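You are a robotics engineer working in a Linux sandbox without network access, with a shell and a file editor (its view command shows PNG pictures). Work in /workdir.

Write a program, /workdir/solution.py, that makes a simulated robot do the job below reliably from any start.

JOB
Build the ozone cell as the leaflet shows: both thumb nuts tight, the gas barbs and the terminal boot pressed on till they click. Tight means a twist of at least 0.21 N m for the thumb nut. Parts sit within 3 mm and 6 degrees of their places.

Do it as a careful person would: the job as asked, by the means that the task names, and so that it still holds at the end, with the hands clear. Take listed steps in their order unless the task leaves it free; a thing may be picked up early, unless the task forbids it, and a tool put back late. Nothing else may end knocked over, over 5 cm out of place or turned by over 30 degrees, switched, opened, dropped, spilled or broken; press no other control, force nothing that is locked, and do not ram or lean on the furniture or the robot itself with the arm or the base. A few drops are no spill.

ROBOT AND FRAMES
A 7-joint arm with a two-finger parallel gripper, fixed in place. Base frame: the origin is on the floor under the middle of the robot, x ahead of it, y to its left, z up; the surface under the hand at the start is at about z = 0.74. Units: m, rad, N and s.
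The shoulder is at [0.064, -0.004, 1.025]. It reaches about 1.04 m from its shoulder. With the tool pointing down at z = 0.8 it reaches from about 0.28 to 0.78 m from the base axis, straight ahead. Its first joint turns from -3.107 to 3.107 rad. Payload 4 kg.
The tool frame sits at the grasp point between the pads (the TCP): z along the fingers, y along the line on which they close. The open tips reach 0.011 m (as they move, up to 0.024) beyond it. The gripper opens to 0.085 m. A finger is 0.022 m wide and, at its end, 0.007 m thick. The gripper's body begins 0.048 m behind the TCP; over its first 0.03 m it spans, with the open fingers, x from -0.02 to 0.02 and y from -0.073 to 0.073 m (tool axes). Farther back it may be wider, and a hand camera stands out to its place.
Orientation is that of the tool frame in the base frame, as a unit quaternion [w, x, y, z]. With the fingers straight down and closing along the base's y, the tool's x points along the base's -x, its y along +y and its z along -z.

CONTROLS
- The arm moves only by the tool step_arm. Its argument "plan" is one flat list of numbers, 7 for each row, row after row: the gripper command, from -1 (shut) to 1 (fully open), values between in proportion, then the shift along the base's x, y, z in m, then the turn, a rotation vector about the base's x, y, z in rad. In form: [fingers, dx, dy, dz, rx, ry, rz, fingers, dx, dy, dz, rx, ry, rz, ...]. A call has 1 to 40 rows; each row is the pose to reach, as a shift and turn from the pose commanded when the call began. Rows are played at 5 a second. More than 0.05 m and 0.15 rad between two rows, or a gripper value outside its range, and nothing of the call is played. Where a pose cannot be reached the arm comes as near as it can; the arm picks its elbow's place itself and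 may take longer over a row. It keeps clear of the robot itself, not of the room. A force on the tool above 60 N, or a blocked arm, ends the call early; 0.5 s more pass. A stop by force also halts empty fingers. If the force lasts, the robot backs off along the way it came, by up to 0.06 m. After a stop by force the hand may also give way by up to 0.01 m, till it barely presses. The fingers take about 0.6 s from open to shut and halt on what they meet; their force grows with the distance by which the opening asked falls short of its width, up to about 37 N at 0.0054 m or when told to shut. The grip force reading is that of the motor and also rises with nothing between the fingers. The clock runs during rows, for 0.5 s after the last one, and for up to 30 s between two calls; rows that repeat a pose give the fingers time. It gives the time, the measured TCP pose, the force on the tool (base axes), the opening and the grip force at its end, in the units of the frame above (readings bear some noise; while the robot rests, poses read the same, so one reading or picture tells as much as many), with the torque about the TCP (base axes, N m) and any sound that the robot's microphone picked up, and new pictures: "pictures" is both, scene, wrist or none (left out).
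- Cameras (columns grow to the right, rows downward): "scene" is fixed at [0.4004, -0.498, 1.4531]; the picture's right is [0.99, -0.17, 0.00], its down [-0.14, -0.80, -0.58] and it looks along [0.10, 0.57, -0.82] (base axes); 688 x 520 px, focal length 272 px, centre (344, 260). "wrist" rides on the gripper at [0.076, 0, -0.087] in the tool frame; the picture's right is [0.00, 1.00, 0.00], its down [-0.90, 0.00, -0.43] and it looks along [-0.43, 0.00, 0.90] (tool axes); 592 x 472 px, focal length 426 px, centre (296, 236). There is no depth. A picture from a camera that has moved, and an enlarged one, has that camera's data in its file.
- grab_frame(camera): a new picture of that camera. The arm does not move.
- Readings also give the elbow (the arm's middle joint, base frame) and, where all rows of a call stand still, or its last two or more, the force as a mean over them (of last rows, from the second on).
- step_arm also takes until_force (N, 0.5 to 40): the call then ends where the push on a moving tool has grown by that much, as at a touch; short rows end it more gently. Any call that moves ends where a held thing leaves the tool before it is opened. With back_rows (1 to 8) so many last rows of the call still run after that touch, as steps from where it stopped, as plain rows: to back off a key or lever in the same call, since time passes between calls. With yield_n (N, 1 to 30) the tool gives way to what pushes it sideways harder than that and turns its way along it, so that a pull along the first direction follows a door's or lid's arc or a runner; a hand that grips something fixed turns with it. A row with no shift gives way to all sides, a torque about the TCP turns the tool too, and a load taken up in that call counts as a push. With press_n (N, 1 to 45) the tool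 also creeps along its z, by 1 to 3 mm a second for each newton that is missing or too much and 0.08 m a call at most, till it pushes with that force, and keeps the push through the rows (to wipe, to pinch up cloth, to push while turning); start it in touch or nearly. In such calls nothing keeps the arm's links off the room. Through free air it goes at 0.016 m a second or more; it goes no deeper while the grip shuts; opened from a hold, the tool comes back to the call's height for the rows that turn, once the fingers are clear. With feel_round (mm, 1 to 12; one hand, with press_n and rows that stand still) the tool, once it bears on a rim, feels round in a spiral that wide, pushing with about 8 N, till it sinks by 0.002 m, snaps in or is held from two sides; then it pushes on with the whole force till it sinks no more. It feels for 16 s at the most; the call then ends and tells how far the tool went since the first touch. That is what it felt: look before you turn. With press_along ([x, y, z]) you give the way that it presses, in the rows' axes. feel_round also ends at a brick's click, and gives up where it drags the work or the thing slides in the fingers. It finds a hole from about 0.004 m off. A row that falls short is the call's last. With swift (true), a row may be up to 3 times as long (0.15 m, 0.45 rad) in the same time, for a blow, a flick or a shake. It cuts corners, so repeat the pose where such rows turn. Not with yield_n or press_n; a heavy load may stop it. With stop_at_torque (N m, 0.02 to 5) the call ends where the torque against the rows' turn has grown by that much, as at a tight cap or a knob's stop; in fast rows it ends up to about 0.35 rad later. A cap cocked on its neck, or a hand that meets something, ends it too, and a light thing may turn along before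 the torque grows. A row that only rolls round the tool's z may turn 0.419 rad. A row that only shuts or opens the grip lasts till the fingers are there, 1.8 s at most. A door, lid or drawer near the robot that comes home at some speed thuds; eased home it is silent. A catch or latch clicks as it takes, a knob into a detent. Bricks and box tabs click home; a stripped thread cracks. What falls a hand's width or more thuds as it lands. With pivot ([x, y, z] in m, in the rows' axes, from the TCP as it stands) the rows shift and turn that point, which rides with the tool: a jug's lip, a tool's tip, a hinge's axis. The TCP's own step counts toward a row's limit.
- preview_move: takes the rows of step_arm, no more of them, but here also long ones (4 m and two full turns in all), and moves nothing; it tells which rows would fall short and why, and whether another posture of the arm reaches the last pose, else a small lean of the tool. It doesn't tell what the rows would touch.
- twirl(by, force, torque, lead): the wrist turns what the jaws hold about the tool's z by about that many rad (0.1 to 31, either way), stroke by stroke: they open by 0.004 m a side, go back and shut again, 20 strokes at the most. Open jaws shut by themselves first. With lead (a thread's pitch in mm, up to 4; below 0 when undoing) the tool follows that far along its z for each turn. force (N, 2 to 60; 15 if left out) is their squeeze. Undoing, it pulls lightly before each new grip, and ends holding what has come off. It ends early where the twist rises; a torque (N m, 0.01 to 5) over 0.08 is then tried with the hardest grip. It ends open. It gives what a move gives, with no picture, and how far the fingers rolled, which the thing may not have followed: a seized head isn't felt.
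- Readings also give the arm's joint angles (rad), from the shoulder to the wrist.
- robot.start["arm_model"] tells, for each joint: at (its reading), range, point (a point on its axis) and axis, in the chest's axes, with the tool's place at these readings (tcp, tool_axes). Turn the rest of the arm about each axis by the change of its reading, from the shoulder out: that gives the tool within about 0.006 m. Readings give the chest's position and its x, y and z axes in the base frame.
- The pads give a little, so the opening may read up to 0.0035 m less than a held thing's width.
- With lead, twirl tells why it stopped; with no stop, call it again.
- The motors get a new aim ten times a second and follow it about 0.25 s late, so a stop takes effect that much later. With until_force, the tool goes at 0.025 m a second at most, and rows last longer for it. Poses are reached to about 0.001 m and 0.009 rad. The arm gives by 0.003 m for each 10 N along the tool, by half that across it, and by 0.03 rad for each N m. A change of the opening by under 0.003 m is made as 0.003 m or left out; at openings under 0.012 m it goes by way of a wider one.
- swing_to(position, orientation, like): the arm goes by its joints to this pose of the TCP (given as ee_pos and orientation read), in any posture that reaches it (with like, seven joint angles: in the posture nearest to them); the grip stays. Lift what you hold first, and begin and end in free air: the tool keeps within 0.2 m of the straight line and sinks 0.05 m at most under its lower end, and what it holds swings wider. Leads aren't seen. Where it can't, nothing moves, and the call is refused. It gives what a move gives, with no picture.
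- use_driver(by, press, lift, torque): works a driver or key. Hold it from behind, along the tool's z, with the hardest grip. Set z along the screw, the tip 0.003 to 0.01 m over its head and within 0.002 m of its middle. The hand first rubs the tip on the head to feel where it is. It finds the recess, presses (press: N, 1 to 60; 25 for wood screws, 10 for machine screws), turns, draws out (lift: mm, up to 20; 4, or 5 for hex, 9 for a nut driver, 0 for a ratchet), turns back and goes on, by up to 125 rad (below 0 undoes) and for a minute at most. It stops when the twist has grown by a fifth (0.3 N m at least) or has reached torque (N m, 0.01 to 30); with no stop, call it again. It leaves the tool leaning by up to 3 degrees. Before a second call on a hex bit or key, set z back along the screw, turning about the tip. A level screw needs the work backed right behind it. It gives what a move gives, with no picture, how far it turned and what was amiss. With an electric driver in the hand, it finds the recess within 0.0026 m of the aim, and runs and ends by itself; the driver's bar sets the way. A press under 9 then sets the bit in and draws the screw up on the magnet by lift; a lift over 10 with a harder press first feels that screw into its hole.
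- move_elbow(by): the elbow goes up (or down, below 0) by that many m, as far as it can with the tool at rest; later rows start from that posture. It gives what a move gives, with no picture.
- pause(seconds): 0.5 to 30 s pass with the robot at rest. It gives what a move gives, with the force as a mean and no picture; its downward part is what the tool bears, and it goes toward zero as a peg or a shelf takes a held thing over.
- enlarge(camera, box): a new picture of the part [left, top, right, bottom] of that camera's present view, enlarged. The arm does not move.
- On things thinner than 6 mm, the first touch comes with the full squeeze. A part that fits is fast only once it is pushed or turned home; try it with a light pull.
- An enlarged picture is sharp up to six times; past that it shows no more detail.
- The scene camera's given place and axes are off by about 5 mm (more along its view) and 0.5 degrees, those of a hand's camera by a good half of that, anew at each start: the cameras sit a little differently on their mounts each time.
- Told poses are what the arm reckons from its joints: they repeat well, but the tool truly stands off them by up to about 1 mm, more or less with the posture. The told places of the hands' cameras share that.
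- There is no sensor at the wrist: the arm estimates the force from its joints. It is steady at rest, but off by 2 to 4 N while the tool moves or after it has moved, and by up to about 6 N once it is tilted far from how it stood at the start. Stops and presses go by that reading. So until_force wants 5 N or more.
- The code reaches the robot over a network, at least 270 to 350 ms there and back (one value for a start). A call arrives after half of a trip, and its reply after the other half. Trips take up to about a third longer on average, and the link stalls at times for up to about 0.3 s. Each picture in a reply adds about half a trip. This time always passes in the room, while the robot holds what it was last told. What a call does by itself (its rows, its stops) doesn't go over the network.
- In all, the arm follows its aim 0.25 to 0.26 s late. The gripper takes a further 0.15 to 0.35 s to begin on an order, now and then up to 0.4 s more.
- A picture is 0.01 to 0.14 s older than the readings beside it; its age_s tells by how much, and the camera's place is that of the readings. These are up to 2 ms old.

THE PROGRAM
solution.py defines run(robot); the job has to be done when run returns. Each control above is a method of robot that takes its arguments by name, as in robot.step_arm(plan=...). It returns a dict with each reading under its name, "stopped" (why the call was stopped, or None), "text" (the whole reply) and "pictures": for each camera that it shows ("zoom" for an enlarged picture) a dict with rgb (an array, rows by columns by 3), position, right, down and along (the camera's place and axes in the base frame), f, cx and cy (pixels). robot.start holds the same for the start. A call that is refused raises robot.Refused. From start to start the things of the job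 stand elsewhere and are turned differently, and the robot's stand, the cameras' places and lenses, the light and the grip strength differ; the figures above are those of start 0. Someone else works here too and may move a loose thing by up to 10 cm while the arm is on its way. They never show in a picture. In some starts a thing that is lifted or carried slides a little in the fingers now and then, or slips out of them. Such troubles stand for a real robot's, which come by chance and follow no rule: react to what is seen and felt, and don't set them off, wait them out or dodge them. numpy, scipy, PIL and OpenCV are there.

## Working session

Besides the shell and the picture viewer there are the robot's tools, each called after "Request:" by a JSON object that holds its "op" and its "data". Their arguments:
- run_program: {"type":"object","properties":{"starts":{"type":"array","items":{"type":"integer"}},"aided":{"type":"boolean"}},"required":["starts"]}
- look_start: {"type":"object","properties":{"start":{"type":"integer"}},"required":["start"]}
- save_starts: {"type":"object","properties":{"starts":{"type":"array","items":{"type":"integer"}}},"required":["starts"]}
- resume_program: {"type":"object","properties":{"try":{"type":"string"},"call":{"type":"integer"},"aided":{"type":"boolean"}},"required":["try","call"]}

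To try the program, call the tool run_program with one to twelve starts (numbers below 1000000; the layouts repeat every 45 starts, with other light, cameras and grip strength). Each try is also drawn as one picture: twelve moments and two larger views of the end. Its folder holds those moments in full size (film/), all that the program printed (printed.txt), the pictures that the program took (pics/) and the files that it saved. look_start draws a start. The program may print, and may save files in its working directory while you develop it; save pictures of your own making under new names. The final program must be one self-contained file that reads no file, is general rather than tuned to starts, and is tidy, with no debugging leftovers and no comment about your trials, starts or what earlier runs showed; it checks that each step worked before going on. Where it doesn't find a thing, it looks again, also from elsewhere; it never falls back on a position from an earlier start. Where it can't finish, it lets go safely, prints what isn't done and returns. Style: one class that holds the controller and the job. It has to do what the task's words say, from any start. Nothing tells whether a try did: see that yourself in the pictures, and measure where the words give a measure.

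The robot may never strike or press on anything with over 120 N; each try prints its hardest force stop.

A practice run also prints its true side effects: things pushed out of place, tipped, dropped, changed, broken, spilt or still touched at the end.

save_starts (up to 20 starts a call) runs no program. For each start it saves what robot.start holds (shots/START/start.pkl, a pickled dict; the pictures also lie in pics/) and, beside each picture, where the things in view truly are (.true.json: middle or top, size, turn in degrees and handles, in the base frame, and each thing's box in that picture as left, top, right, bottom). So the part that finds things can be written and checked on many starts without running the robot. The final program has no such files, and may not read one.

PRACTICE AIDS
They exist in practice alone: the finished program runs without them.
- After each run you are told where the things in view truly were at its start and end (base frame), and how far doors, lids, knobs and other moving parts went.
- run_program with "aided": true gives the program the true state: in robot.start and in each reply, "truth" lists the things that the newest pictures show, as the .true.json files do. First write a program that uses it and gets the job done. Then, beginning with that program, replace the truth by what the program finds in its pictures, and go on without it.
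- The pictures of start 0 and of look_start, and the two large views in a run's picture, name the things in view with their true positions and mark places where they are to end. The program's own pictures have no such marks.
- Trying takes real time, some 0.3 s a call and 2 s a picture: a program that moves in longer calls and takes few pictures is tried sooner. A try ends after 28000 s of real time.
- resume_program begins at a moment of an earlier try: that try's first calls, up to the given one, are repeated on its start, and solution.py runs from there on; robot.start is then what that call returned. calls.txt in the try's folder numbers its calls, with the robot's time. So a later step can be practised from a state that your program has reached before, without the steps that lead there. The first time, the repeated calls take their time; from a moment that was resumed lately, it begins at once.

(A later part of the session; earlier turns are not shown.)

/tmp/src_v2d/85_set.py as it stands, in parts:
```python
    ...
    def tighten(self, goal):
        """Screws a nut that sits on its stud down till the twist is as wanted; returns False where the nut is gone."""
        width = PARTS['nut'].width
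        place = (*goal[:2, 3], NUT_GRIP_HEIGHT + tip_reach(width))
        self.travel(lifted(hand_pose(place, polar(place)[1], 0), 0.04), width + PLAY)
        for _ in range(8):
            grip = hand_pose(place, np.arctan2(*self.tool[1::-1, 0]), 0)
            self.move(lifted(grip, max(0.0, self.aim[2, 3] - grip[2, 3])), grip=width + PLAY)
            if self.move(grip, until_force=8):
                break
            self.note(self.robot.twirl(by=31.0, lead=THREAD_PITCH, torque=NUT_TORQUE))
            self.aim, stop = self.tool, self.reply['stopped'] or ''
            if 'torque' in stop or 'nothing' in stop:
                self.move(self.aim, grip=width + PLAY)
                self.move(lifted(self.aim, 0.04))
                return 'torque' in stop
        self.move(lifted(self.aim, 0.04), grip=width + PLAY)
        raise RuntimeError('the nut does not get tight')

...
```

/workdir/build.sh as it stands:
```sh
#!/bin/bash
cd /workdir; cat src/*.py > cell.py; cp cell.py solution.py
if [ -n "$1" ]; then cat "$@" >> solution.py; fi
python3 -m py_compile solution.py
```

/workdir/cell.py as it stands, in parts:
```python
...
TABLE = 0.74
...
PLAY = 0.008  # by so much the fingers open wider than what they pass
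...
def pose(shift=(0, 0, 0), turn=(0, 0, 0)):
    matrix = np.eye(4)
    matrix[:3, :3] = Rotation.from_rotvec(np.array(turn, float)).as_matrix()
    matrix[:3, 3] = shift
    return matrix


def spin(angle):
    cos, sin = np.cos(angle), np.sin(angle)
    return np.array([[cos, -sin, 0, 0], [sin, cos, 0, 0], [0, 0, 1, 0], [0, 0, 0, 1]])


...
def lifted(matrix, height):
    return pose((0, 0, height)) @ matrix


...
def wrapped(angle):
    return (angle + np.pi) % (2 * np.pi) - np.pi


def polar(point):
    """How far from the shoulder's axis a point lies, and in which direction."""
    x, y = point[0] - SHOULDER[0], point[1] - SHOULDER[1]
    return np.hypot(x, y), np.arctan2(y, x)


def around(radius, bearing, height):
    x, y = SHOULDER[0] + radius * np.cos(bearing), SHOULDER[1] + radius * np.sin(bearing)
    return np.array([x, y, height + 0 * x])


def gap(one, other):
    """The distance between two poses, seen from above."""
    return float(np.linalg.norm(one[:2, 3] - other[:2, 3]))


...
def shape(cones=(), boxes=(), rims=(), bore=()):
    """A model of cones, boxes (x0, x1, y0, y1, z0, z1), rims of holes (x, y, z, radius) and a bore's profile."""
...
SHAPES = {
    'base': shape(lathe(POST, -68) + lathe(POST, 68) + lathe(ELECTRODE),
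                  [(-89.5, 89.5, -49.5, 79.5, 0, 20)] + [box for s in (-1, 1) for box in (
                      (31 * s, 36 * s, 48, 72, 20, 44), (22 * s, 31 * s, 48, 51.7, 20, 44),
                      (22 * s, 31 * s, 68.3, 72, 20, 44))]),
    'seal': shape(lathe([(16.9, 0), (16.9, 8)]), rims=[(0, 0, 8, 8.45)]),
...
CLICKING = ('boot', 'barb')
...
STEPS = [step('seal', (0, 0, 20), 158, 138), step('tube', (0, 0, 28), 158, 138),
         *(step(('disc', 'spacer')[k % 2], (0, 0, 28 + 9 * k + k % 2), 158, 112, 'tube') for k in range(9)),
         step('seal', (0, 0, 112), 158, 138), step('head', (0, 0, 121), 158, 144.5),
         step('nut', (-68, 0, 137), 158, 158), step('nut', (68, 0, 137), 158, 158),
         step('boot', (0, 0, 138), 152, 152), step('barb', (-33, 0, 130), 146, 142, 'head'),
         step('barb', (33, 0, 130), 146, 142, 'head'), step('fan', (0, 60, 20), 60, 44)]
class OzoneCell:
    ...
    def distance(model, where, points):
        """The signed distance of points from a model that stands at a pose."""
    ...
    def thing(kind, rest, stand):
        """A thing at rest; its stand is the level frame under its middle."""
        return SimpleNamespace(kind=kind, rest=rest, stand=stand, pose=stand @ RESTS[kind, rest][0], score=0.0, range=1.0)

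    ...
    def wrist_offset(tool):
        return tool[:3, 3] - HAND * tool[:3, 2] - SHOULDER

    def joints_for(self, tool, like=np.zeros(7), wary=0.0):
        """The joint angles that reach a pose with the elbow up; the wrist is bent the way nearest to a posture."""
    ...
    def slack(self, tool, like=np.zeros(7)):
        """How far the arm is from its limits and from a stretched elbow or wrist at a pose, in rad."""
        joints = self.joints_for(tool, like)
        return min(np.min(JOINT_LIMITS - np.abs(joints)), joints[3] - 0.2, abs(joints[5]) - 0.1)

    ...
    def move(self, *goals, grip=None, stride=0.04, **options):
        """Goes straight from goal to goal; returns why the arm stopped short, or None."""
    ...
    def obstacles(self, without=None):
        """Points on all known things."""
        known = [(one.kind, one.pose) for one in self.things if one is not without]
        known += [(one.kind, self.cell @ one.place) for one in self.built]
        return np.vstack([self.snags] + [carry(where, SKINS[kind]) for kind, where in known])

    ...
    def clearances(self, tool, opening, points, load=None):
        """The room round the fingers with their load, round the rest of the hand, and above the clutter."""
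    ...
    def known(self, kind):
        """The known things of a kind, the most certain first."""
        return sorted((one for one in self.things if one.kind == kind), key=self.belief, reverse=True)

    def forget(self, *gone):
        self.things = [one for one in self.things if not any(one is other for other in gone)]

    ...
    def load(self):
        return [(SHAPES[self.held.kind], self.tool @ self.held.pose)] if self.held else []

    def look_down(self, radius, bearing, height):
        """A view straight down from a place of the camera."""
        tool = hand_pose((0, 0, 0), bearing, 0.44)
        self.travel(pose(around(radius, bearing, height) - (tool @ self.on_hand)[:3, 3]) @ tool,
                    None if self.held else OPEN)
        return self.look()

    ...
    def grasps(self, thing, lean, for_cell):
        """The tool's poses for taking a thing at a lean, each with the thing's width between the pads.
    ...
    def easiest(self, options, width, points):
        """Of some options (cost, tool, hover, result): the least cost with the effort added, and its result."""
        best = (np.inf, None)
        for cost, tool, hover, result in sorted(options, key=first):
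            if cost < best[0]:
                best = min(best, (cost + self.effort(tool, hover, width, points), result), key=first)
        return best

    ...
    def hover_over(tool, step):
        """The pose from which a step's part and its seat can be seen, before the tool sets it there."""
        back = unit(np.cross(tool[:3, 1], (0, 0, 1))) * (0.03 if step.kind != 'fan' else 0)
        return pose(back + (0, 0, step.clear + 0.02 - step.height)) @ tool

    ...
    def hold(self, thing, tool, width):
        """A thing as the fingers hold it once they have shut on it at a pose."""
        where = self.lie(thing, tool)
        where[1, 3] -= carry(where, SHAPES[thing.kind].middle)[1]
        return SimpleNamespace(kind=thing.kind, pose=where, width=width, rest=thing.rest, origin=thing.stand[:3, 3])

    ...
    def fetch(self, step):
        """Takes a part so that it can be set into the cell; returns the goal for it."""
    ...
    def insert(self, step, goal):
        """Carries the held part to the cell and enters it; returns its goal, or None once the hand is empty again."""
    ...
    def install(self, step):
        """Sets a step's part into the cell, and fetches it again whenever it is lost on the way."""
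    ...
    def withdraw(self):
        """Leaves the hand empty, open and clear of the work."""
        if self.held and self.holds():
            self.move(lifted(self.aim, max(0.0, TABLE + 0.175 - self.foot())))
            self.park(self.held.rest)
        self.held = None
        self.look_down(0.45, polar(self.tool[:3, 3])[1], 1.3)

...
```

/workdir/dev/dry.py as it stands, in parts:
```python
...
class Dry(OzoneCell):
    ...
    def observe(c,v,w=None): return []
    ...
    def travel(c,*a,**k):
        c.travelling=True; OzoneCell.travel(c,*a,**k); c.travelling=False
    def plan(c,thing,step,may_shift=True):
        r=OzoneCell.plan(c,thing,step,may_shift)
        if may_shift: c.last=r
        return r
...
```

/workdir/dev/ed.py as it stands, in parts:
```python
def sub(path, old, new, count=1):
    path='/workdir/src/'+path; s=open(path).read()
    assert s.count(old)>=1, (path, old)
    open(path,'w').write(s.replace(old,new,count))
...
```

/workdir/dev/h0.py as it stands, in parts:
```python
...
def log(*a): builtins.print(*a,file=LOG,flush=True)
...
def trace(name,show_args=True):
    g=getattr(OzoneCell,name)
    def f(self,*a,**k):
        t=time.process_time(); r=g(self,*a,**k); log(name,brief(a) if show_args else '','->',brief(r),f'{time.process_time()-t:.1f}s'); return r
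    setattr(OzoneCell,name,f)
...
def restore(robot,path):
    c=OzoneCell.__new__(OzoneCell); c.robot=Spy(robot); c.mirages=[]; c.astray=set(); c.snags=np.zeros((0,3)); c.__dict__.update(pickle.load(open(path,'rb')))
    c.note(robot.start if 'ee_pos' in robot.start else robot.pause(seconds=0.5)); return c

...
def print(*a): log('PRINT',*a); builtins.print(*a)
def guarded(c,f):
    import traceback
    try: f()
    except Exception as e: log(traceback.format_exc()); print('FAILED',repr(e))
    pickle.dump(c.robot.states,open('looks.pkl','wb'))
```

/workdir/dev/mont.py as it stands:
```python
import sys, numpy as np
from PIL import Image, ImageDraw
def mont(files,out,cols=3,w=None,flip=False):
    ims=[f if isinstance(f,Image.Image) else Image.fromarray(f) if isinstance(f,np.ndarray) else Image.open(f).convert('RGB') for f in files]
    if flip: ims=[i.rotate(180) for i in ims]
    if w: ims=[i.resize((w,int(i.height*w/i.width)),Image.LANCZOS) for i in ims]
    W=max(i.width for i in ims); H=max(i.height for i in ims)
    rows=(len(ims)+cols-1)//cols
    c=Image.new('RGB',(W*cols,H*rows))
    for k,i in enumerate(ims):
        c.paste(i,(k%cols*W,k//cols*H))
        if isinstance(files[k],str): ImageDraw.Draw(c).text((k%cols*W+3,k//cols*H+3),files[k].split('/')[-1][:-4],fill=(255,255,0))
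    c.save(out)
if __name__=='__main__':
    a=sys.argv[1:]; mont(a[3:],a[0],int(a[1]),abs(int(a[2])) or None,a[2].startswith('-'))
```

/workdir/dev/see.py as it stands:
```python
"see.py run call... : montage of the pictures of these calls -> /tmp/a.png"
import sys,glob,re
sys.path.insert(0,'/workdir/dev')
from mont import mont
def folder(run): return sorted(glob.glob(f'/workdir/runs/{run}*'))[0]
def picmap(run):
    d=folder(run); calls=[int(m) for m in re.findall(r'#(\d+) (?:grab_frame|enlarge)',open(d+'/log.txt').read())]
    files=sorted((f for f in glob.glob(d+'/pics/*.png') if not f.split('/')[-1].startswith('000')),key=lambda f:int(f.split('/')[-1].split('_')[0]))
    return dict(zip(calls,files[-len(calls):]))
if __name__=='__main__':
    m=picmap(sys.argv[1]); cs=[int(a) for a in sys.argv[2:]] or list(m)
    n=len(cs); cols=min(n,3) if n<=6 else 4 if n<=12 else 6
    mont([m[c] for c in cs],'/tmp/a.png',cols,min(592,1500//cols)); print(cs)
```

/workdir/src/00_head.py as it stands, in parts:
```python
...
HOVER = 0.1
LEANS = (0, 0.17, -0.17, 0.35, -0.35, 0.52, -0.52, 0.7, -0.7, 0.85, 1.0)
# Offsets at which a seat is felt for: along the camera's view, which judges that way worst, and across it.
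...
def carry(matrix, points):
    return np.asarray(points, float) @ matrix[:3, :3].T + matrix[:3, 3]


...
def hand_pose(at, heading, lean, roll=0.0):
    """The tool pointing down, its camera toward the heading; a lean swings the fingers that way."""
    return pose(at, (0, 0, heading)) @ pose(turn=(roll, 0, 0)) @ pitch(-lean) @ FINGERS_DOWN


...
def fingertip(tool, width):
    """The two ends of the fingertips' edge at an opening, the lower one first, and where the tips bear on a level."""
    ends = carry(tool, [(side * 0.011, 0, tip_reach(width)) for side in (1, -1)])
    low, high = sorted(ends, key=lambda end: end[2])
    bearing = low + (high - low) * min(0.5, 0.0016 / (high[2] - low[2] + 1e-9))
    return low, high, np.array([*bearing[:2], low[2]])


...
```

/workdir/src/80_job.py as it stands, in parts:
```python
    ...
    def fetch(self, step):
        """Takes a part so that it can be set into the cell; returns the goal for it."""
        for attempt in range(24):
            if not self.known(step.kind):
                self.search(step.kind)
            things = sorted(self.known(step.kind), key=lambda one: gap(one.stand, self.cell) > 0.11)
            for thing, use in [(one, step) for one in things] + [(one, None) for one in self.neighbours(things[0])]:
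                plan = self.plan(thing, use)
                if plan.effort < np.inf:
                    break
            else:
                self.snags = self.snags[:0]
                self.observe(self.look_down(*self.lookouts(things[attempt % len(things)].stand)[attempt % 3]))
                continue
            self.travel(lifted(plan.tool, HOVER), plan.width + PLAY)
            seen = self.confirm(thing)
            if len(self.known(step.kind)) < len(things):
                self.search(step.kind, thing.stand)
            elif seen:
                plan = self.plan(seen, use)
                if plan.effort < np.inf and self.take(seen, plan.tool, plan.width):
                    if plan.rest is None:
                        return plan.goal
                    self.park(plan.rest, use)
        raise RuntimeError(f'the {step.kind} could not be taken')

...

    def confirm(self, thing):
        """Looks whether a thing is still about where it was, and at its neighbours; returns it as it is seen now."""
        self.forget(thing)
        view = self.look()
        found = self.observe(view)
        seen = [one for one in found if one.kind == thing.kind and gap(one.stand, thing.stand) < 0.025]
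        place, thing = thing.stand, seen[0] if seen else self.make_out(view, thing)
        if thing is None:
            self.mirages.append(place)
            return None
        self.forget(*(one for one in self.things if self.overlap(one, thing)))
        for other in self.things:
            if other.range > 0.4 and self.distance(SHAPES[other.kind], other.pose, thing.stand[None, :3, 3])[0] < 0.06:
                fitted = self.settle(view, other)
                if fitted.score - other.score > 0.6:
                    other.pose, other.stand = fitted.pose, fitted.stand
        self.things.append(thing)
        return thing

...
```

```bash
cd /workdir; export OMP_NUM_THREADS=1; cat > dev/dry_far.py <<'E'
"dry runs with the cell far out / near, posts at several angles"
import sys; sys.path.insert(0,'/workdir/dev')
from dry import *
L=pickle.load(open('/workdir/dev/layouts.pkl','rb'))
for a in sys.argv[1:]:
    r,yaw=map(float,a.split(','))
    c=Dry(L[8]); b=polar(c.cell[:3,3])[1]; c.cell=pose(around(r,b,TABLE),(0,0,b+np.radians(yaw)))
    for t in c.things:
        if gap(t.stand,c.cell)<0.17:
            for rr,bb in product((0.4,0.5,0.6),np.arange(-1,1,.1)):
                n=c.thing(t.kind,t.rest,pose(around(rr,bb,TABLE)))
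                if c.distance(SHAPES[t.kind],n.pose,c.obstacles(t)).min()>0.03: t.stand,t.pose=n.stand,n.pose; break
    out=[]
    for k,s in enumerate(STEPS):
        c.log=[]; c.robot.notes=[]
        try: c.install(s)
        except RuntimeError as e:
            c.log.append(f'FAIL({e})'); c.held=None; c.forget(*c.known(s.kind)[:1]); c.built.append(SimpleNamespace(kind=s.kind,place=s.place,meant=s.place))
        out.append(s.kind[:2]+'/'.join(c.log[:5]+c.log[5:][-1:])+(f' !{len(c.robot.notes)}{c.robot.notes[0]}' if c.robot.notes else ''))
    print(a,c.robot.n,' '.join(out),flush=True)
E
(timeout 560 python3 dev/dry_far.py 0.61,0 0.62,0 0.635,0 0.635,90 0.635,-90 > /tmp/d1.txt 2>&1 &  timeout 560 python3 dev/dry_far.py 0.38,0 0.38,90 0.38,-90 0.38,45 0.635,45 0.635,-135 > /tmp/d2.txt 2>&1; wait); cat /tmp/d1.txt /tmp/d2.txt
```

```text
0.61,0 359 se20/T49 tu10 di0 sp0 di0 sp40 di10 sp0 di0 sp0 di0 se0/T0 he10 nu0 nu10 bo10/T0 baL10/30/T0 ba30/T0 fa10
0.62,0 354 se20/T49 tu10 di0 sp0 di0 sp40 di10 sp0 di0 sp0 di0 se0/T0 he10 nu0 nu10 bo10/T0 baL10/30/T0 ba30/T0 fa10
0.635,0 354 se20/T49 tu10 di0 sp0 di0 sp40 di10 sp0 di0 sp0 di0 se0/T0 he0 nu0 nu10 !3row[-0.1  1.2  0.   0.   0.   1.9  0. ]->[-0.1  1.2  0.   0.   0.   1.9  0. ] bo10/T0 baL10/30/T0 ba30/T0 fa10
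0.635,90 363 se20/T49 tu0 di0 sp0 di0 sp30 di10 sp0 di0 sp0 di0 se0/T0 he10 nu0 nu10 bo10/T0 baL10/20/T0 ba10/T0 fa20
0.635,-90 588 se20/T49 tu0 di0 sp0 di0 sp30 di10 sp0 di0 sp0 di0 se0/T0 he10 nu0 nu10 bo10/T0 baL10/20/T0 ba10/T0 faU0/U0/U0/U0/U0/FAIL(the fan could not be taken)
0.38,0 351 se20/T49 tu10 di0 sp0 di0 sp40 di10 sp0 di0 sp0 di0 se0/T0 he10 nu0 nu10 bo10/T0 baL10/30/T0 ba10/T0 fa10
0.38,90 359 se20/T20+60 tu10 di0 sp0 di0 sp40 di10 sp0 di0 sp0 di0 se0/T0 he10 nu0 nu10 bo30/T0 baL10/30/T0 ba20/T0 fa10
0.38,-90 359 se20/T20+60 tu10 di0 sp0 di0 sp40 di10 sp0 di0 sp0 di0 se0/T0 he10 nu0 nu10 bo30/T0 baL10/30/T0 ba20/T0 fa10
0.38,45 354 se20/T49 !2row[ 0.6  0.7  0.   2.4  1.5  0.9 -3.1]->[0.6 0.8 0.  2.4 1.6 0.9 3.1] tu10 di0 sp0 di0 sp30 di10 sp0 di0 sp0 di0 se0/T0 he10 nu0 nu10 bo10/T0 baL10/30/T0 ba10/T0 fa10
0.635,45 357 se20/T49 tu10 di0 sp0 di0 sp49 di10 sp0 di0 sp0 di0 se0/T0 he10 nu0 nu10 bo10/T0 baL10/30/T0 ba10/T0 fa10
0.635,-135 586 se20/T49 tu10 di0 sp0 di0 sp49 di10 sp0 di0 sp0 di0 se0/T0 he10 nu0 nu10 bo10/T0 baL10/30/T0 ba10/T0 faU0/U0/U0/U0/U0/FAIL(the fan could not be taken)
```

```bash
cd /workdir; export OMP_NUM_THREADS=1; cat > dev/reach_map.py <<'E'
"for each step: the least placing effort for cell poses (base centre radius x yaw), over in-hand leans"
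import sys; sys.path.insert(0,'/workdir/dev')
from dry import *
L=pickle.load(open('/workdir/dev/layouts.pkl','rb'))
for k in map(int,sys.argv[1:]):
  s=STEPS[k]; print(k,s.kind)
  for r in (0.37,0.40,0.56,0.59,0.61,0.63,0.65):
    out=[]
    for yaw in range(-90,91,22):
        c=Dry(L[8]); c.clutter=c.clutter*0; c.cell=pose(around(r,0.1,TABLE),(0,0,0.1+np.radians(yaw)))@pose((0,-0.015,0))
        c.built+=[SimpleNamespace(kind=t.kind,place=t.place,meant=t.place) for t in STEPS[:k]]
        rest='lying' if s.kind in CLICKING else 'upright'
        t=c.thing(s.kind,rest,pose(around(0.48,0.7,TABLE),(0,0,0.7+np.pi))); c.things=[t]
        p=c.plan(t,s,False); out.append(f'{p.effort:5.1f}')
    print('  ',r,' '.join(out),flush=True)
E
(timeout 560 python3 dev/reach_map.py 18 15 16 > /tmp/d1.txt 2>&1 &  timeout 560 python3 dev/reach_map.py 17 12 13 14 2 > /tmp/d2.txt 2>&1; wait); cat /tmp/d1.txt /tmp/d2.txt; python3 - <<'E'
import glob,json,numpy as np
R=[]
for k in range(20):
    for f in sorted(glob.glob(f'/workdir/shots/{k}/pics/*scene.true.json')):
        d=json.load(open(f)); d=d if isinstance(d,list) else d.get('things',d)
        for t in d:
            if t['name']=='cell base': R.append((k,*np.round(t['centre'][:2],3),t['yaw']))
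print([tuple(map(float,r)) for r in R])
E
```

```text
18 fan
   0.37   0.9   0.9   1.0   1.1   1.1   1.2   1.3   1.5   2.5
   0.4   0.9   0.9   1.0   1.1   1.1   1.2   1.3   1.5   2.3
   0.56   0.9   0.9   1.0   1.1   1.2   1.3   1.4   1.5   2.1
   0.59   0.9   0.9   1.0   1.1   1.2   1.3   1.4   1.5   2.1
   0.61   1.4   1.1   1.0   1.1   1.2   1.3   1.4   1.5   2.1
   0.63   inf   inf   1.2   1.1   1.2   1.3   1.4   1.5   2.1
   0.65   inf   inf   inf   1.1   1.2   1.3   1.4   1.5   2.1
15 boot
   0.37   2.2   2.1   0.9   0.9   1.0   1.0   0.9   2.2   2.2
   0.4   2.2   2.2   0.9   0.9   1.0   0.9   0.9   1.6   2.2
   0.56   2.3   0.9   1.0   1.0   1.1   1.0   0.9   0.9   1.6
   0.59   2.2   0.9   0.9   1.0   1.1   1.0   0.9   0.9   1.1
   0.61   1.5   0.9   0.9   1.0   1.1   1.0   0.9   0.9   1.0
   0.63   1.1   0.9   0.9   1.0   1.1   1.0   1.0   0.9   0.9
   0.65   1.0   0.9   0.9   1.0   1.1   1.0   1.0   0.9   0.9
16 barb
   0.37   2.0   1.9   2.1   1.4   1.4   1.4   2.1   1.9   2.0
   0.4   2.0   1.9   2.1   1.4   1.4   1.4   2.1   1.9   2.0
   0.56   1.5   2.0   1.4   1.4   1.5   1.4   1.4   2.0   1.5
   0.59   1.5   2.0   1.4   1.4   1.5   1.4   1.4   1.6   1.5
   0.61   1.5   1.8   1.4   1.4   1.5   1.4   1.4   1.5   1.5
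   0.63   1.5   1.6   1.3   1.4   1.5   1.4   1.4   1.4   1.4
   0.65   1.4   1.5   1.4   1.4   1.5   1.5   1.4   1.4   1.4
17 barb
   0.37   2.0   1.5   1.4   1.4   1.6   1.4   1.4   1.5   2.1
   0.4   2.0   1.5   1.4   1.4   1.6   1.5   1.4   1.5   2.1
   0.56   1.5   1.4   1.5   1.6   2.2   1.6   1.5   1.4   1.5
   0.59   1.5   1.4   1.5   1.6   2.7   1.6   1.5   1.4   1.4
   0.61   1.5   1.4   1.5   1.6   3.0   1.6   1.5   1.4   1.4
   0.63   1.5   1.4   1.5   1.6   3.5   1.6   1.5   1.4   1.4
   0.65   1.4   1.4   1.5   1.6   3.5   1.6   1.5   1.5   1.4
12 head
   0.37   0.7   0.6   0.5   0.5   0.4   0.5   0.5   0.6   0.7
   0.4   0.7   0.6   0.5   0.5   0.4   0.5   0.5   0.6   0.7
   0.56   0.7   0.6   0.6   0.5   0.4   0.4   0.5   0.6   0.7
   0.59   0.7   0.6   0.6   0.5   0.4   0.4   0.5   0.6   0.7
   0.61   0.7   0.6   0.6   0.5   0.4   0.4   0.5   0.6   0.7
   0.63   0.7   0.6   0.6   0.5   0.4   0.4   0.5   0.6   0.7
   0.65   0.7   0.6   0.6   0.5   0.4   0.4   0.5   0.6   0.7
13 nut
   0.37   0.3   0.3   0.3   0.3   0.2   0.3   0.3   0.2   0.3
   0.4   0.3   0.2   0.3   0.3   0.2   0.3   0.3   0.2   0.3
   0.56   0.3   0.2   0.3   0.3   0.2   0.3   0.3   0.3   0.3
   0.59   0.3   0.2   0.3   0.3   0.2   0.3   0.3   0.3   0.2
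   0.61   0.3   0.2   0.3   0.3   0.2   0.3   0.3   0.3   0.2
   0.63   0.3   0.2   0.3   0.3   0.2   0.3   0.2   0.3   0.2
   0.65   0.3   0.2   0.3   0.3   0.2   0.3   0.2   0.3   0.2
14 nut
   0.37   0.3   0.2   0.3   0.3   0.2   0.3   0.3   0.3   0.2
   0.4   0.3   0.2   0.3   0.3   0.2   0.3   0.3   0.3   0.2
   0.56   0.3   0.2   0.3   0.3   0.2   0.3   0.3   0.2   0.3
   0.59   0.3   0.2   0.3   0.3   0.2   0.3   0.3   0.2   0.3
   0.61   0.3   0.2   0.3   0.3   0.2   0.3   0.3   0.2   0.3
   0.63   0.3   0.2   0.3   0.4   0.8   0.8   0.5   0.2   0.3
   0.65   0.3   0.2   0.4   0.8   0.8   0.8   0.8   0.8   0.3
2 disc
   0.37   0.6   0.5   0.4   0.5   0.4   0.5   0.4   0.4   0.5
   0.4   0.6   0.5   0.4   0.5   0.4   0.5   0.4   0.4   0.5
   0.56   0.6   0.5   0.4   0.5   0.4   0.5   0.4   0.4   0.5
   0.59   0.6   0.5   0.4   0.5   0.4   0.5   0.4   0.4   0.5
   0.61   0.6   0.5   0.4   0.5   0.4   0.5   0.4   0.4   0.5
   0.63   0.6   0.5   0.4   0.5   0.4   0.5   0.4   0.4   0.5
   0.65   0.6   0.5   0.4   0.5   0.4   0.5   0.4   0.4   0.5
[(0.0, 0.624, -0.1, -90.0), (1.0, 0.528, -0.104, 174.0), (2.0, 0.453, -0.141, 178.0), (3.0, 0.647, 0.175, 96.0), (4.0, 0.635, -0.1, -90.0), (5.0, 0.617, 0.071, 20.0), (6.0, 0.518, 0.043, 0.0), (7.0, 0.623, 0.101, -75.0), (8.0, 0.601, -0.053, 79.0), (9.0, 0.609, -0.012, 138.0), (10.0, 0.541, -0.005, -98.0), (11.0, 0.516, 0.116, -10.0), (12.0, 0.581, 0.082, -90.0), (13.0, 0.539, -0.054, 2.0), (14.0, 0.539, 0.109, -92.0), (15.0, 0.67, -0.065, -72.0), (16.0, 0.614, 0.092, -91.0), (17.0, 0.634, 0.011, -118.0), (18.0, 0.643, -0.097, 113.0), (19.0, 0.579, -0.031, -41.0)]
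```

```bash
cd /workdir; export OMP_NUM_THREADS=1; cat > /tmp/v13.py <<'E'
import sys; sys.path.insert(0,'/workdir/dev')
from dry import *
L=pickle.load(open('/workdir/dev/layouts.pkl','rb'))
k=18; s=STEPS[k]
for r in (0.63,0.65):
    c=Dry(L[8]); c.clutter=c.clutter*0; c.cell=pose(around(r,0.1,TABLE),(0,0,0.1-np.pi/2))@pose((0,-0.015,0))
    c.built+=[SimpleNamespace(kind=t.kind,place=t.place,meant=t.place) for t in STEPS[:k]]
    t=c.thing(s.kind,'upright',pose(around(0.48,0.7,TABLE),(0,0,0.7+np.pi))); c.things=[]; P=c.obstacles()
    for lean in (-0.52,-0.35,-0.26,-0.17,-0.09,0,0.05,0.09,0.13,0.17,0.35):
        tool,w=next(c.grasps(t,lean,True)); h=c.hold(t,tool,w)
        o=[]
        for turn in (0,np.pi):
            T=c.cell@s.place@spin(turn)@np.linalg.inv(h.pose); H=c.hover_over(T,s)
            o.append(f"q7 {c.joints_for(T)[6]:.1f} slack {c.slack(T):.2f} {c.slack(H):.2f} far {np.linalg.norm(c.wrist_offset(H)):.3f} room {np.min([c.clearances(lifted(T,z),w+PLAY,P) for z in (0,.025,.05,.06)],axis=0)[:2]*1000}")
        print(r,lean,' | '.join(o))
E
python3 /tmp/v13.py
```

```text
0.63 -0.52 q7 0.0 slack -0.20 -0.20 far 0.841 room [20. 20.] | q7 -3.1 slack -0.09 -0.09 far 0.534 room [ -0.29 -22.63]
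0.63 -0.35 q7 0.0 slack -0.20 -0.20 far 0.796 room [20. 20.] | q7 -3.1 slack -0.09 -0.09 far 0.588 room [  6.03 -16.15]
0.63 -0.26 q7 0.0 slack -0.20 -0.20 far 0.771 room [20. 20.] | q7 -3.1 slack -0.09 -0.09 far 0.616 room [  9.8  -10.05]
0.63 -0.17 q7 0.0 slack -0.20 -0.20 far 0.747 room [20.   19.49] | q7 -3.1 slack -0.09 -0.09 far 0.642 room [11.91 -3.86]
0.63 -0.09 q7 0.0 slack 0.30 0.16 far 0.724 room [20.   11.15] | q7 -3.1 slack -0.09 -0.09 far 0.666 room [15.35  1.07]
0.63 0 q7 0.0 slack 0.56 0.47 far 0.695 room [20.    0.23] | q7 -3.1 slack -0.09 -0.09 far 0.695 room [20.    0.23]
0.63 0.05 q7 0.0 slack 0.68 0.59 far 0.679 room [17.87 -2.24] | q7 -3.1 slack -0.09 -0.09 far 0.711 room [20.    0.64]
0.63 0.09 q7 0.0 slack 0.76 0.68 far 0.666 room [15.35 -3.98] | q7 -3.1 slack -0.09 -0.09 far 0.724 room [20.    3.43]
0.63 0.13 q7 0.0 slack 0.84 0.76 far 0.653 room [12.84 -5.81] | q7 -3.1 slack -0.09 -0.20 far 0.736 room [20.    6.24]
0.63 0.17 q7 0.0 slack 0.83 0.83 far 0.642 room [11.91 -7.64] | q7 -3.1 slack -0.20 -0.20 far 0.747 room [20.    9.17]
0.63 0.35 q7 0.0 slack 0.48 0.61 far 0.588 room [  6.03 -16.15] | q7 -3.1 slack -0.20 -0.20 far 0.796 room [20. 20.]
0.65 -0.52 q7 0.0 slack -0.20 -0.20 far 0.861 room [20. 20.] | q7 -3.1 slack -0.09 -0.09 far 0.553 room [ -0.29 -22.63]
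0.65 -0.35 q7 0.0 slack -0.20 -0.20 far 0.815 room [20. 20.] | q7 -3.1 slack -0.09 -0.09 far 0.607 room [  6.03 -16.15]
0.65 -0.26 q7 0.0 slack -0.20 -0.20 far 0.791 room [20. 20.] | q7 -3.1 slack -0.09 -0.09 far 0.635 room [  9.8  -10.05]
0.65 -0.17 q7 0.0 slack -0.20 -0.20 far 0.767 room [20.   19.49] | q7 -3.1 slack -0.09 -0.09 far 0.661 room [11.91 -3.86]
0.65 -0.09 q7 0.0 slack -0.02 -0.20 far 0.743 room [20.   11.15] | q7 -3.1 slack -0.09 -0.09 far 0.686 room [15.35  1.07]
0.65 0 q7 0.0 slack 0.40 0.28 far 0.714 room [20.    0.23] | q7 -3.1 slack -0.09 -0.09 far 0.714 room [20.    0.23]
0.65 0.05 q7 0.0 slack 0.54 0.44 far 0.699 room [17.87 -2.24] | q7 -3.1 slack -0.09 -0.09 far 0.730 room [20.    0.64]
0.65 0.09 q7 0.0 slack 0.63 0.55 far 0.686 room [15.35 -3.98] | q7 -3.1 slack -0.09 -0.20 far 0.743 room [20.    3.43]
0.65 0.13 q7 0.0 slack 0.72 0.64 far 0.673 room [12.84 -5.81] | q7 -3.1 slack -0.20 -0.20 far 0.756 room [20.    6.24]
0.65 0.17 q7 0.0 slack 0.79 0.71 far 0.661 room [11.91 -7.64] | q7 -3.1 slack -0.20 -0.20 far 0.767 room [20.    9.17]
0.65 0.35 q7 0.0 slack 0.53 0.66 far 0.607 room [  6.03 -16.15] | q7 -3.1 slack -0.20 -0.20 far 0.815 room [20. 20.]
```

```bash
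cd /workdir; cat dev/ed.py; python3 - <<'E'
import sys; sys.path.insert(0,'/workdir/dev')
from ed import *
sub('00_head.py',"LEANS = (0, 0.17, -0.17,","LEANS = (0, -0.06, 0.17, -0.17,")
sub('85_set.py',"self.travel(lifted(hand_pose(place, polar(place)[1], 0), 0.04), width + PLAY)","self.travel(lifted(hand_pose(place, polar(place)[1], 0), 0.025), width + PLAY)")
sub('80_job.py',"""                self.snags = self.snags[:0]
                self.observe(""","""                self.snags = self.snags[:0]
                if attempt % 2 and polar(things[0].stand[:3, 3])[0] > 0.7:
                    self.rake(things[0])
                self.observe(""")
sub('80_job.py',"""    def confirm(self, thing):""",'''    def rake(self, thing):
        """Hooks the shut fingers behind the nearer end of a thing that lies too far out, and draws that end in."""
        ends = carry(thing.stand, [(side * SHAPES[thing.kind].radius, 0, 0) for side in (-0.6, 0.6)])
        radius, bearing = min(map(polar, ends))
        options = []
        for lean, beyond in product(LEANS, np.arange(0.015, 0.08, 0.005)):
            hand = hand_pose((0, 0, 0), bearing, lean)
            start, end = (pose(around(radius + beyond - stroke, bearing, TABLE + 0.004) - fingertip(hand, 0)[0]) @ hand
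                          for stroke in (0, 0.05))
            options.append((3 * abs(lean) + 50 * beyond, start, lifted(start, HOVER), (start, end)))
        _, stroke = self.easiest(options, 0, self.obstacles())
        if stroke is not None:
            self.travel(lifted(stroke[0], HOVER), 0)
            self.move(lifted(stroke[0], 0.03), stride=0.025) or self.move(*stroke, until_force=8)
            self.move(lifted(self.aim, HOVER))
            self.forget(thing)

    def confirm(self, thing):''')
E
./build.sh; cat > /tmp/v14.py <<'E'
import sys; sys.path.insert(0,'/workdir/dev')
from dry import *
L=pickle.load(open('/workdir/dev/layouts.pkl','rb'))
for r in (0.72,0.75,0.78,0.81,0.84,0.87):
  out=[]
  for yaw in (30,45,55,65,75,90):
    c=Dry(L[8]); c.clutter=c.clutter*0
    t=c.thing('head','upright',pose(around(r,0.5,TABLE),(0,0,0.5+np.radians(yaw)))); c.things=[t]
    p=c.plan(t,STEPS[12]); s=f'{p.effort:.1f}'
    if p.effort==np.inf:
        ez=c.easiest
        def e(*a):
            global R; R=ez(*a); return R
        c.easiest=e; c.rake(t); s+=f'(rake {R[0]:.1f} lean {np.degrees(np.arccos(-R[1][0][2,2])):.0f})' if R[1] else '(none)'
    out.append(s)
  print(r,*out,flush=True)
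E
OMP_NUM_THREADS=1 python3 /tmp/v14.py;  OMP_NUM_THREADS=1 python3 dev/reach_map.py 18
```

```text
def sub(path, old, new, count=1):
    path='/workdir/src/'+path; s=open(path).read()
    assert s.count(old)>=1, (path, old)
    open(path,'w').write(s.replace(old,new,count))
def between(path, start, end, new):
    path='/workdir/src/'+path; s=open(path).read(); i=s.index(start); j=s.index(end,i+1) if end else len(s)
    open(path,'w').write(s[:i]+new+s[j:])
0.72 1.0 1.1 1.2 1.3 1.4 inf(rake 2.9 lean 10)
0.75 1.3 1.8 1.8 2.0 3.7 inf(rake 3.1 lean 20)
0.78 1.7 1.8 2.2 2.9 inf(rake 3.2 lean 20) inf(rake 3.6 lean 20)
0.81 2.2 2.2 2.7 inf(rake 4.1 lean 30) inf(rake 3.9 lean 30) inf(rake 3.8 lean 30)
0.84 2.2 2.7 9.2 inf(rake 4.2 lean 30) inf(rake 4.2 lean 30) inf(rake 4.5 lean 40)
0.87 2.7 5.7 inf(rake 5.2 lean 40) inf(rake 4.9 lean 40) inf(rake 4.6 lean 40) inf(rake 4.5 lean 40)
18 fan
   0.37   0.9   0.9   1.0   1.1   1.1   1.2   1.3   1.5   2.5
   0.4   0.9   0.9   1.0   1.1   1.1   1.2   1.3   1.5   2.3
   0.56   0.9   0.9   1.0   1.1   1.2   1.3   1.4   1.5   2.1
   0.59   0.9   0.9   1.0   1.1   1.2   1.3   1.4   1.5   2.1
   0.61   1.4   1.1   1.0   1.1   1.2   1.3   1.4   1.5   2.1
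   0.63   3.0   3.1   1.2   1.1   1.2   1.3   1.4   1.5   2.1
   0.65   inf   4.4   3.2   1.1   1.2   1.3   1.4   1.5   2.1
```

```bash
cd /workdir; grep -m1 '== saved step0' runs/028_start46/log.txt runs/026_start5/log.txt; sed -n 20,30p runs/028_start46/calls.txt | cut -c1-100; cat > dev/t3.py <<'E'
def run(robot):
    c=restore(robot,'/workdir/runs/028_start46/state_step0.pkl')
    for n in ('clutter','inland'):
        if getattr(c,n).shape[0]==80: setattr(c,n,np.pad(getattr(c,n),((10,0),(0,0))))
    trace('rake')
    def job():
        for k in range(2):
            h=c.known('head')[0]
            ends=carry(h.stand,[(s*0.06,0,0) for s in(-1,1)]); r,b=min(map(polar,ends)) if k==0 else polar(h.stand[:3,3])
            hand=hand_pose((0,0,0),b,0.35)
            P=[pose(around(r+d,b,TABLE+0.004)-fingertip(hand,0)[0])@hand for d in(-0.05,0.035 if k==0 else 0.03)]
            c.travel(lifted(P[0],HOVER),0); c.move(lifted(P[0],0.03)); c.move(*P,until_force=10); c.move(lifted(c.aim,HOVER)); c.forget(h)
            c.observe(c.look_down(0.68,b,1.2)); h=c.known('head')[0]
            log('HEAD',polar(h.stand[:3,3]),np.degrees(wrapped(2*(np.arctan2(*h.stand[1::-1,0])-polar(h.stand[:3,3])[1]))/2))
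        c.fetch(STEPS[12]); c.withdraw()
    guarded(c,job)
E
./build.sh dev/h0.py dev/t3.py; python3 - <<'E'
import sys; sys.path.insert(0,'/workdir/dev')
from off import *
s=pickle.load(open('/workdir/runs/028_start46/state_step0.pkl','rb'))
for t in s['things']: print(t.kind,(t.stand[:2,3]*1000).round(),end='; ')
E
```

```text
runs/028_start46/log.txt:== saved step0 at call 22
runs/026_start5/log.txt:== saved step0 at call 22
20 46.3 s grab_frame
21 52.1 s swing_to
22 52.5 s grab_frame
23 62.7 s step_arm
24 69.0 s swing_to
25 69.4 s grab_frame
26 72.2 s step_arm
27 74.1 s step_arm
28 75.6 s step_arm
29 77.5 s step_arm
30 79.0 s step_arm
disc [318. 403.]; disc [351. 235.]; spacer [454. 419.]; disc [670. 392.]; spacer [603. 156.]; barb [ 626. -417.]; fan [ 406. -468.]; head [ 526. -538.]; disc [720. 206.]; spacer [394. 112.]; disc [520.  67.]; seal [ 304. -129.]; nut [ 326. -245.]; spacer [345.  38.]; seal [356. -51.]; barb [ 330. -368.]; tube [ 517. -242.]; boot [ 398. -219.]; nut [ 393. -145.]; block [ 590. -329.]; 
```

Request:
{"op": "resume_program", "data": {"try": "028_start46", "call": 22, "aided": true}}

```text
start 46: the program ran to its end; ended at 155 s after 44 calls; force stops 0; side effects: cell head is still touched; picture: runs/029_start46/film.png
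truly, at the start (base frame, m): cell base middle [0.528, -0.104, 0.819], turned 174.0 degrees; tube seal middle [0.303, -0.129, 0.744], turned -39.0 degrees; tube seal middle [0.356, -0.051, 0.744], turned 24.0 degrees; ceramic tube middle [0.518, -0.242, 0.782], turned -163.0 degrees; cooling disc middle [0.318, 0.403, 0.745], turned 101.0 degrees; cell spacer middle [0.454, 0.418, 0.744], turned -102.0 degrees; cooling disc middle [0.351, 0.236, 0.745], turned -17.0 degrees; cell spacer middle [0.394, 0.113, 0.744], turned -101.0 degrees; cooling disc middle [0.721, 0.207, 0.745], turned 96.0 degrees; cell spacer middle [0.345, 0.038, 0.744], turned 20.0 degrees; cooling disc middle [0.521, 0.068, 0.745], turned -34.0 degrees; cell spacer middle [0.602, 0.156, 0.744], turned -4.0 degrees; cooling disc middle [0.669, 0.392, 0.745], turned -105.0 degrees; cell head middle [0.525, -0.537, 0.75], turned -112.0 degrees; cell fan middle [0.406, -0.467, 0.77], turned -56.0 degrees; thumb nut middle [0.393, -0.145, 0.747], turned 38.0 degrees
truly, at the end (base frame, m): cell base middle [0.528, -0.104, 0.819], turned 174.0 degrees; tube seal middle [0.303, -0.129, 0.744], turned -39.0 degrees; ceramic tube middle [0.518, -0.242, 0.782], turned -163.0 degrees; cell head middle [0.587, -0.587, 0.927], turned -173.0 degrees; cell fan middle [0.406, -0.467, 0.77], turned -56.0 degrees; thumb nut middle [0.393, -0.145, 0.747], turned 38.0 degrees; gas barb middle [0.624, -0.417, 0.748], turned -4.0 degrees; thumb nut middle [0.325, -0.246, 0.747], turned 24.0 degrees; gas barb middle [0.333, -0.365, 0.748], turned -28.0 degrees; terminal boot middle [0.398, -0.218, 0.75], turned -81.0 degrees; drilled block middle [0.588, -0.329, 0.752], turned -91.0 degrees
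FAILED RuntimeError('there is no room to put the head down')
```

```bash
cd /workdir; grep -v 'seek\|  fit' runs/029_start46/log.txt | cut -c1-190 | tail -70
```

```text
   #10 swing_to   t 80.2 [ 523.6 -531.8  869.9] F [2. 3. 2.] w 0.0 33.3   
   #11 step_arm 2r  t 81.6 [ 524.  -531.7  801. ] F [ 1.  2. -0.] w 0.0 32.8   
   #12 step_arm 4r {'until_force': 10} t 86.9 [ 575.7 -592.5  770.5] F [1. 2. 1.] w 0.0 33.4   
   #13 step_arm 3r  t 88.4 [ 575.8 -592.   870.7] F [-0.  3. -1.] w 0.0 33.5   
   #14 step_arm 1r  t 90.3 [ 576.1 -592.3  870.4] F [1. 3. 0.] w 0.0852 0.1   
   #15 swing_to   t 93.0 [ 485.1 -487.3 1088.3] F [2. 3. 0.] w 0.0852 0.0   
   #16 grab_frame
observe  -> (head/u[ 601. -626.]s1.72 fan/u[ 406. -468.]s1.66 barb/l[ 333. -366.]s1.40 barb/l[ 626. -417.]s1.33) 0.3s
HEAD (np.float64(0.8276535419454953), np.float64(-0.8585073770198981)) 87.41611863882719
plan (head/u[ 601. -626.]s1.72 head) -> plan(inf) 0.1s
   #17 step_arm 1r  t 95.0 [ 483.7 -488.7 1088.4] F [1. 3. 2.] w 0.0852 0.1   
   #18 grab_frame
observe  -> (head/u[ 601. -626.]s1.73 fan/u[ 406. -468.]s1.67 barb/l[ 334. -366.]s1.40 barb/l[ 628. -417.]s1.35) 0.3s
plan (head/u[ 601. -626.]s1.73 head) -> plan(inf) 0.1s
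   #19 step_arm 1r  t 98.5 [ 484.  -489.2 1087.4] F [1. 3. 2.] w 0.0 34.7   
   #20 swing_to   t 101.4 [ 580.7 -688.7  870.3] F [2. 1. 3.] w 0.0 34.9   
   #21 step_arm 3r  t 103.0 [ 581.3 -688.3  800.1] F [0. 2. 1.] w 0.0 34.4   
   #22 step_arm 3r {'until_force': 8} t 107.0 [ 558.3 -657.2  770.9] F [2. 3. 2.] w 0.0 34.4 stopped in row 3: FORCE;  
   #23 step_arm 3r  t 108.6 [ 558.4 -657.6  870.8] F [3. 2. 4.] w 0.0 34.2   
rake (head/u[ 601. -626.]s1.73) -> None 0.2s
   #24 step_arm 1r  t 110.3 [ 558.4 -657.6  870.4] F [3. 2. 3.] w 0.0848 0.0   
   #25 swing_to   t 112.9 [ 572.  -394.5 1089. ] F [3. 2. 2.] w 0.0848 0.1   
   #26 grab_frame
observe  -> (tube/u[ 518. -243.]s1.86 head/u[ 594. -612.]s1.68 barb/l[ 624. -417.]s1.65 block/u[ 586. -330.]s1.62) 0.3s
plan (head/u[ 594. -612.]s1.68 head) -> plan(inf) 0.1s
   #27 swing_to   t 116.0 [ 380.3 -561.1 1088.3] F [2. 3. 2.] w 0.0848 0.0   
   #28 grab_frame
observe  -> (head/u[ 595. -612.]s1.67 fan/u[ 406. -468.]s1.59 barb/l[ 333. -366.]s1.40) 0.3s
plan (head/u[ 595. -612.]s1.67 head) -> plan(inf) 0.1s
   #29 step_arm 1r  t 119.2 [ 380.4 -561.2 1088.9] F [2. 3. 2.] w 0.0 34.4   
   #30 swing_to   t 122.1 [ 568.3 -662.5  869.7] F [2. 3. 3.] w 0.0 34.7   
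   #31 step_arm 3r  t 123.7 [ 567.8 -661.8  799.6] F [2. 3. 2.] w 0.0 34.0   
   #32 step_arm 3r {'until_force': 8} t 128.7 [ 538.  -622.8  770.8] F [2. 4. 2.] w 0.0 34.8   
   #33 step_arm 3r  t 130.2 [ 537.8 -622.7  870.2] F [2. 2. 1.] w 0.0 34.5   
rake (head/u[ 595. -612.]s1.67) -> None 0.2s
   #34 step_arm 1r  t 132.7 [ 537.7 -622.7  869.8] F [0. 1. 1.] w 0.0848 0.1   
   #35 swing_to   t 135.0 [ 486.7 -486.2 1088.7] F [ 0.  2. -0.] w 0.0848 0.0   
   #36 grab_frame
observe  -> (head/u[ 587. -587.]s1.72 fan/u[ 406. -468.]s1.64 barb/l[ 333. -366.]s1.37 barb/l[ 626. -417.]s1.28) 0.3s
plan (head/u[ 587. -587.]s1.72 head) -> plan(5.68 rest=None lean=30) 0.1s
   #37 step_arm 1r  t 137.4 [ 486.6 -486.9 1088.2] F [ 1.  3. -1.] w 0.052 0.0   
   #38 swing_to   t 144.0 [ 583.  -586.5  868.1] F [1. 2. 1.] w 0.052 0.1   
   #39 grab_frame
observe  -> () 0.5s
confirm (head/u[ 587. -587.]s1.72) -> head/u[ 587. -587.]s1.40 0.7s
plan (head/u[ 587. -587.]s1.40 head) -> plan(5.32 rest=None lean=30) 0.1s
   #40 step_arm 4r  t 147.2 [ 583.3 -586.9  793.9] F [2. 3. 1.] w 0.052 0.0   
   #41 step_arm 1r {'until_force': 8} t 149.1 [ 582.6 -586.4  766.8] F [0. 2. 0.] w 0.052 0.1   
   #42 step_arm 1r  t 151.1 [ 583.2 -586.6  767.8] F [0. 2. 1.] w 0.044 42.9   
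   #43 step_arm 5r  t 153.0 [ 583.1 -586.2  866.8] F [ 1.  3. -1.] w 0.044 42.7   
take (head/u[ 587. -587.]s1.40 T[ 583.  -587.4  767.4] 0.044) -> True 0.0s
   #44 step_arm 2r  t 154.4 [ 583.3 -587.2  943.1] F [ 2.  2. -0.] w 0.044 42.9   
Traceback (most recent call last):
  File "solution.py", line 1549, in guarded
    try: f()
         ~^^
  File "solution.py", line 1566, in job
    c.fetch(STEPS[12]); c.withdraw()
                        ~~~~~~~~~~^^
  File "solution.py", line 1456, in withdraw
    self.park(self.held.rest)
    ~~~~~~~~~^^^^^^^^^^^^^^^^
  File "solution.py", line 1514, in f
    t=time.process_time(); r=g(self,*a,**k); log(name,brief(a) if show_args else '','->',brief(r),f'{time.process_time()-t:.1f}s'); return r
                             ~^^^^^^^^^^^^^
  File "solution.py", line 1223, in park
    raise RuntimeError(f'there is no room to put the {held.kind} down')
RuntimeError: there is no room to put the head down

PRINT FAILED RuntimeError('there is no room to put the head down')
```

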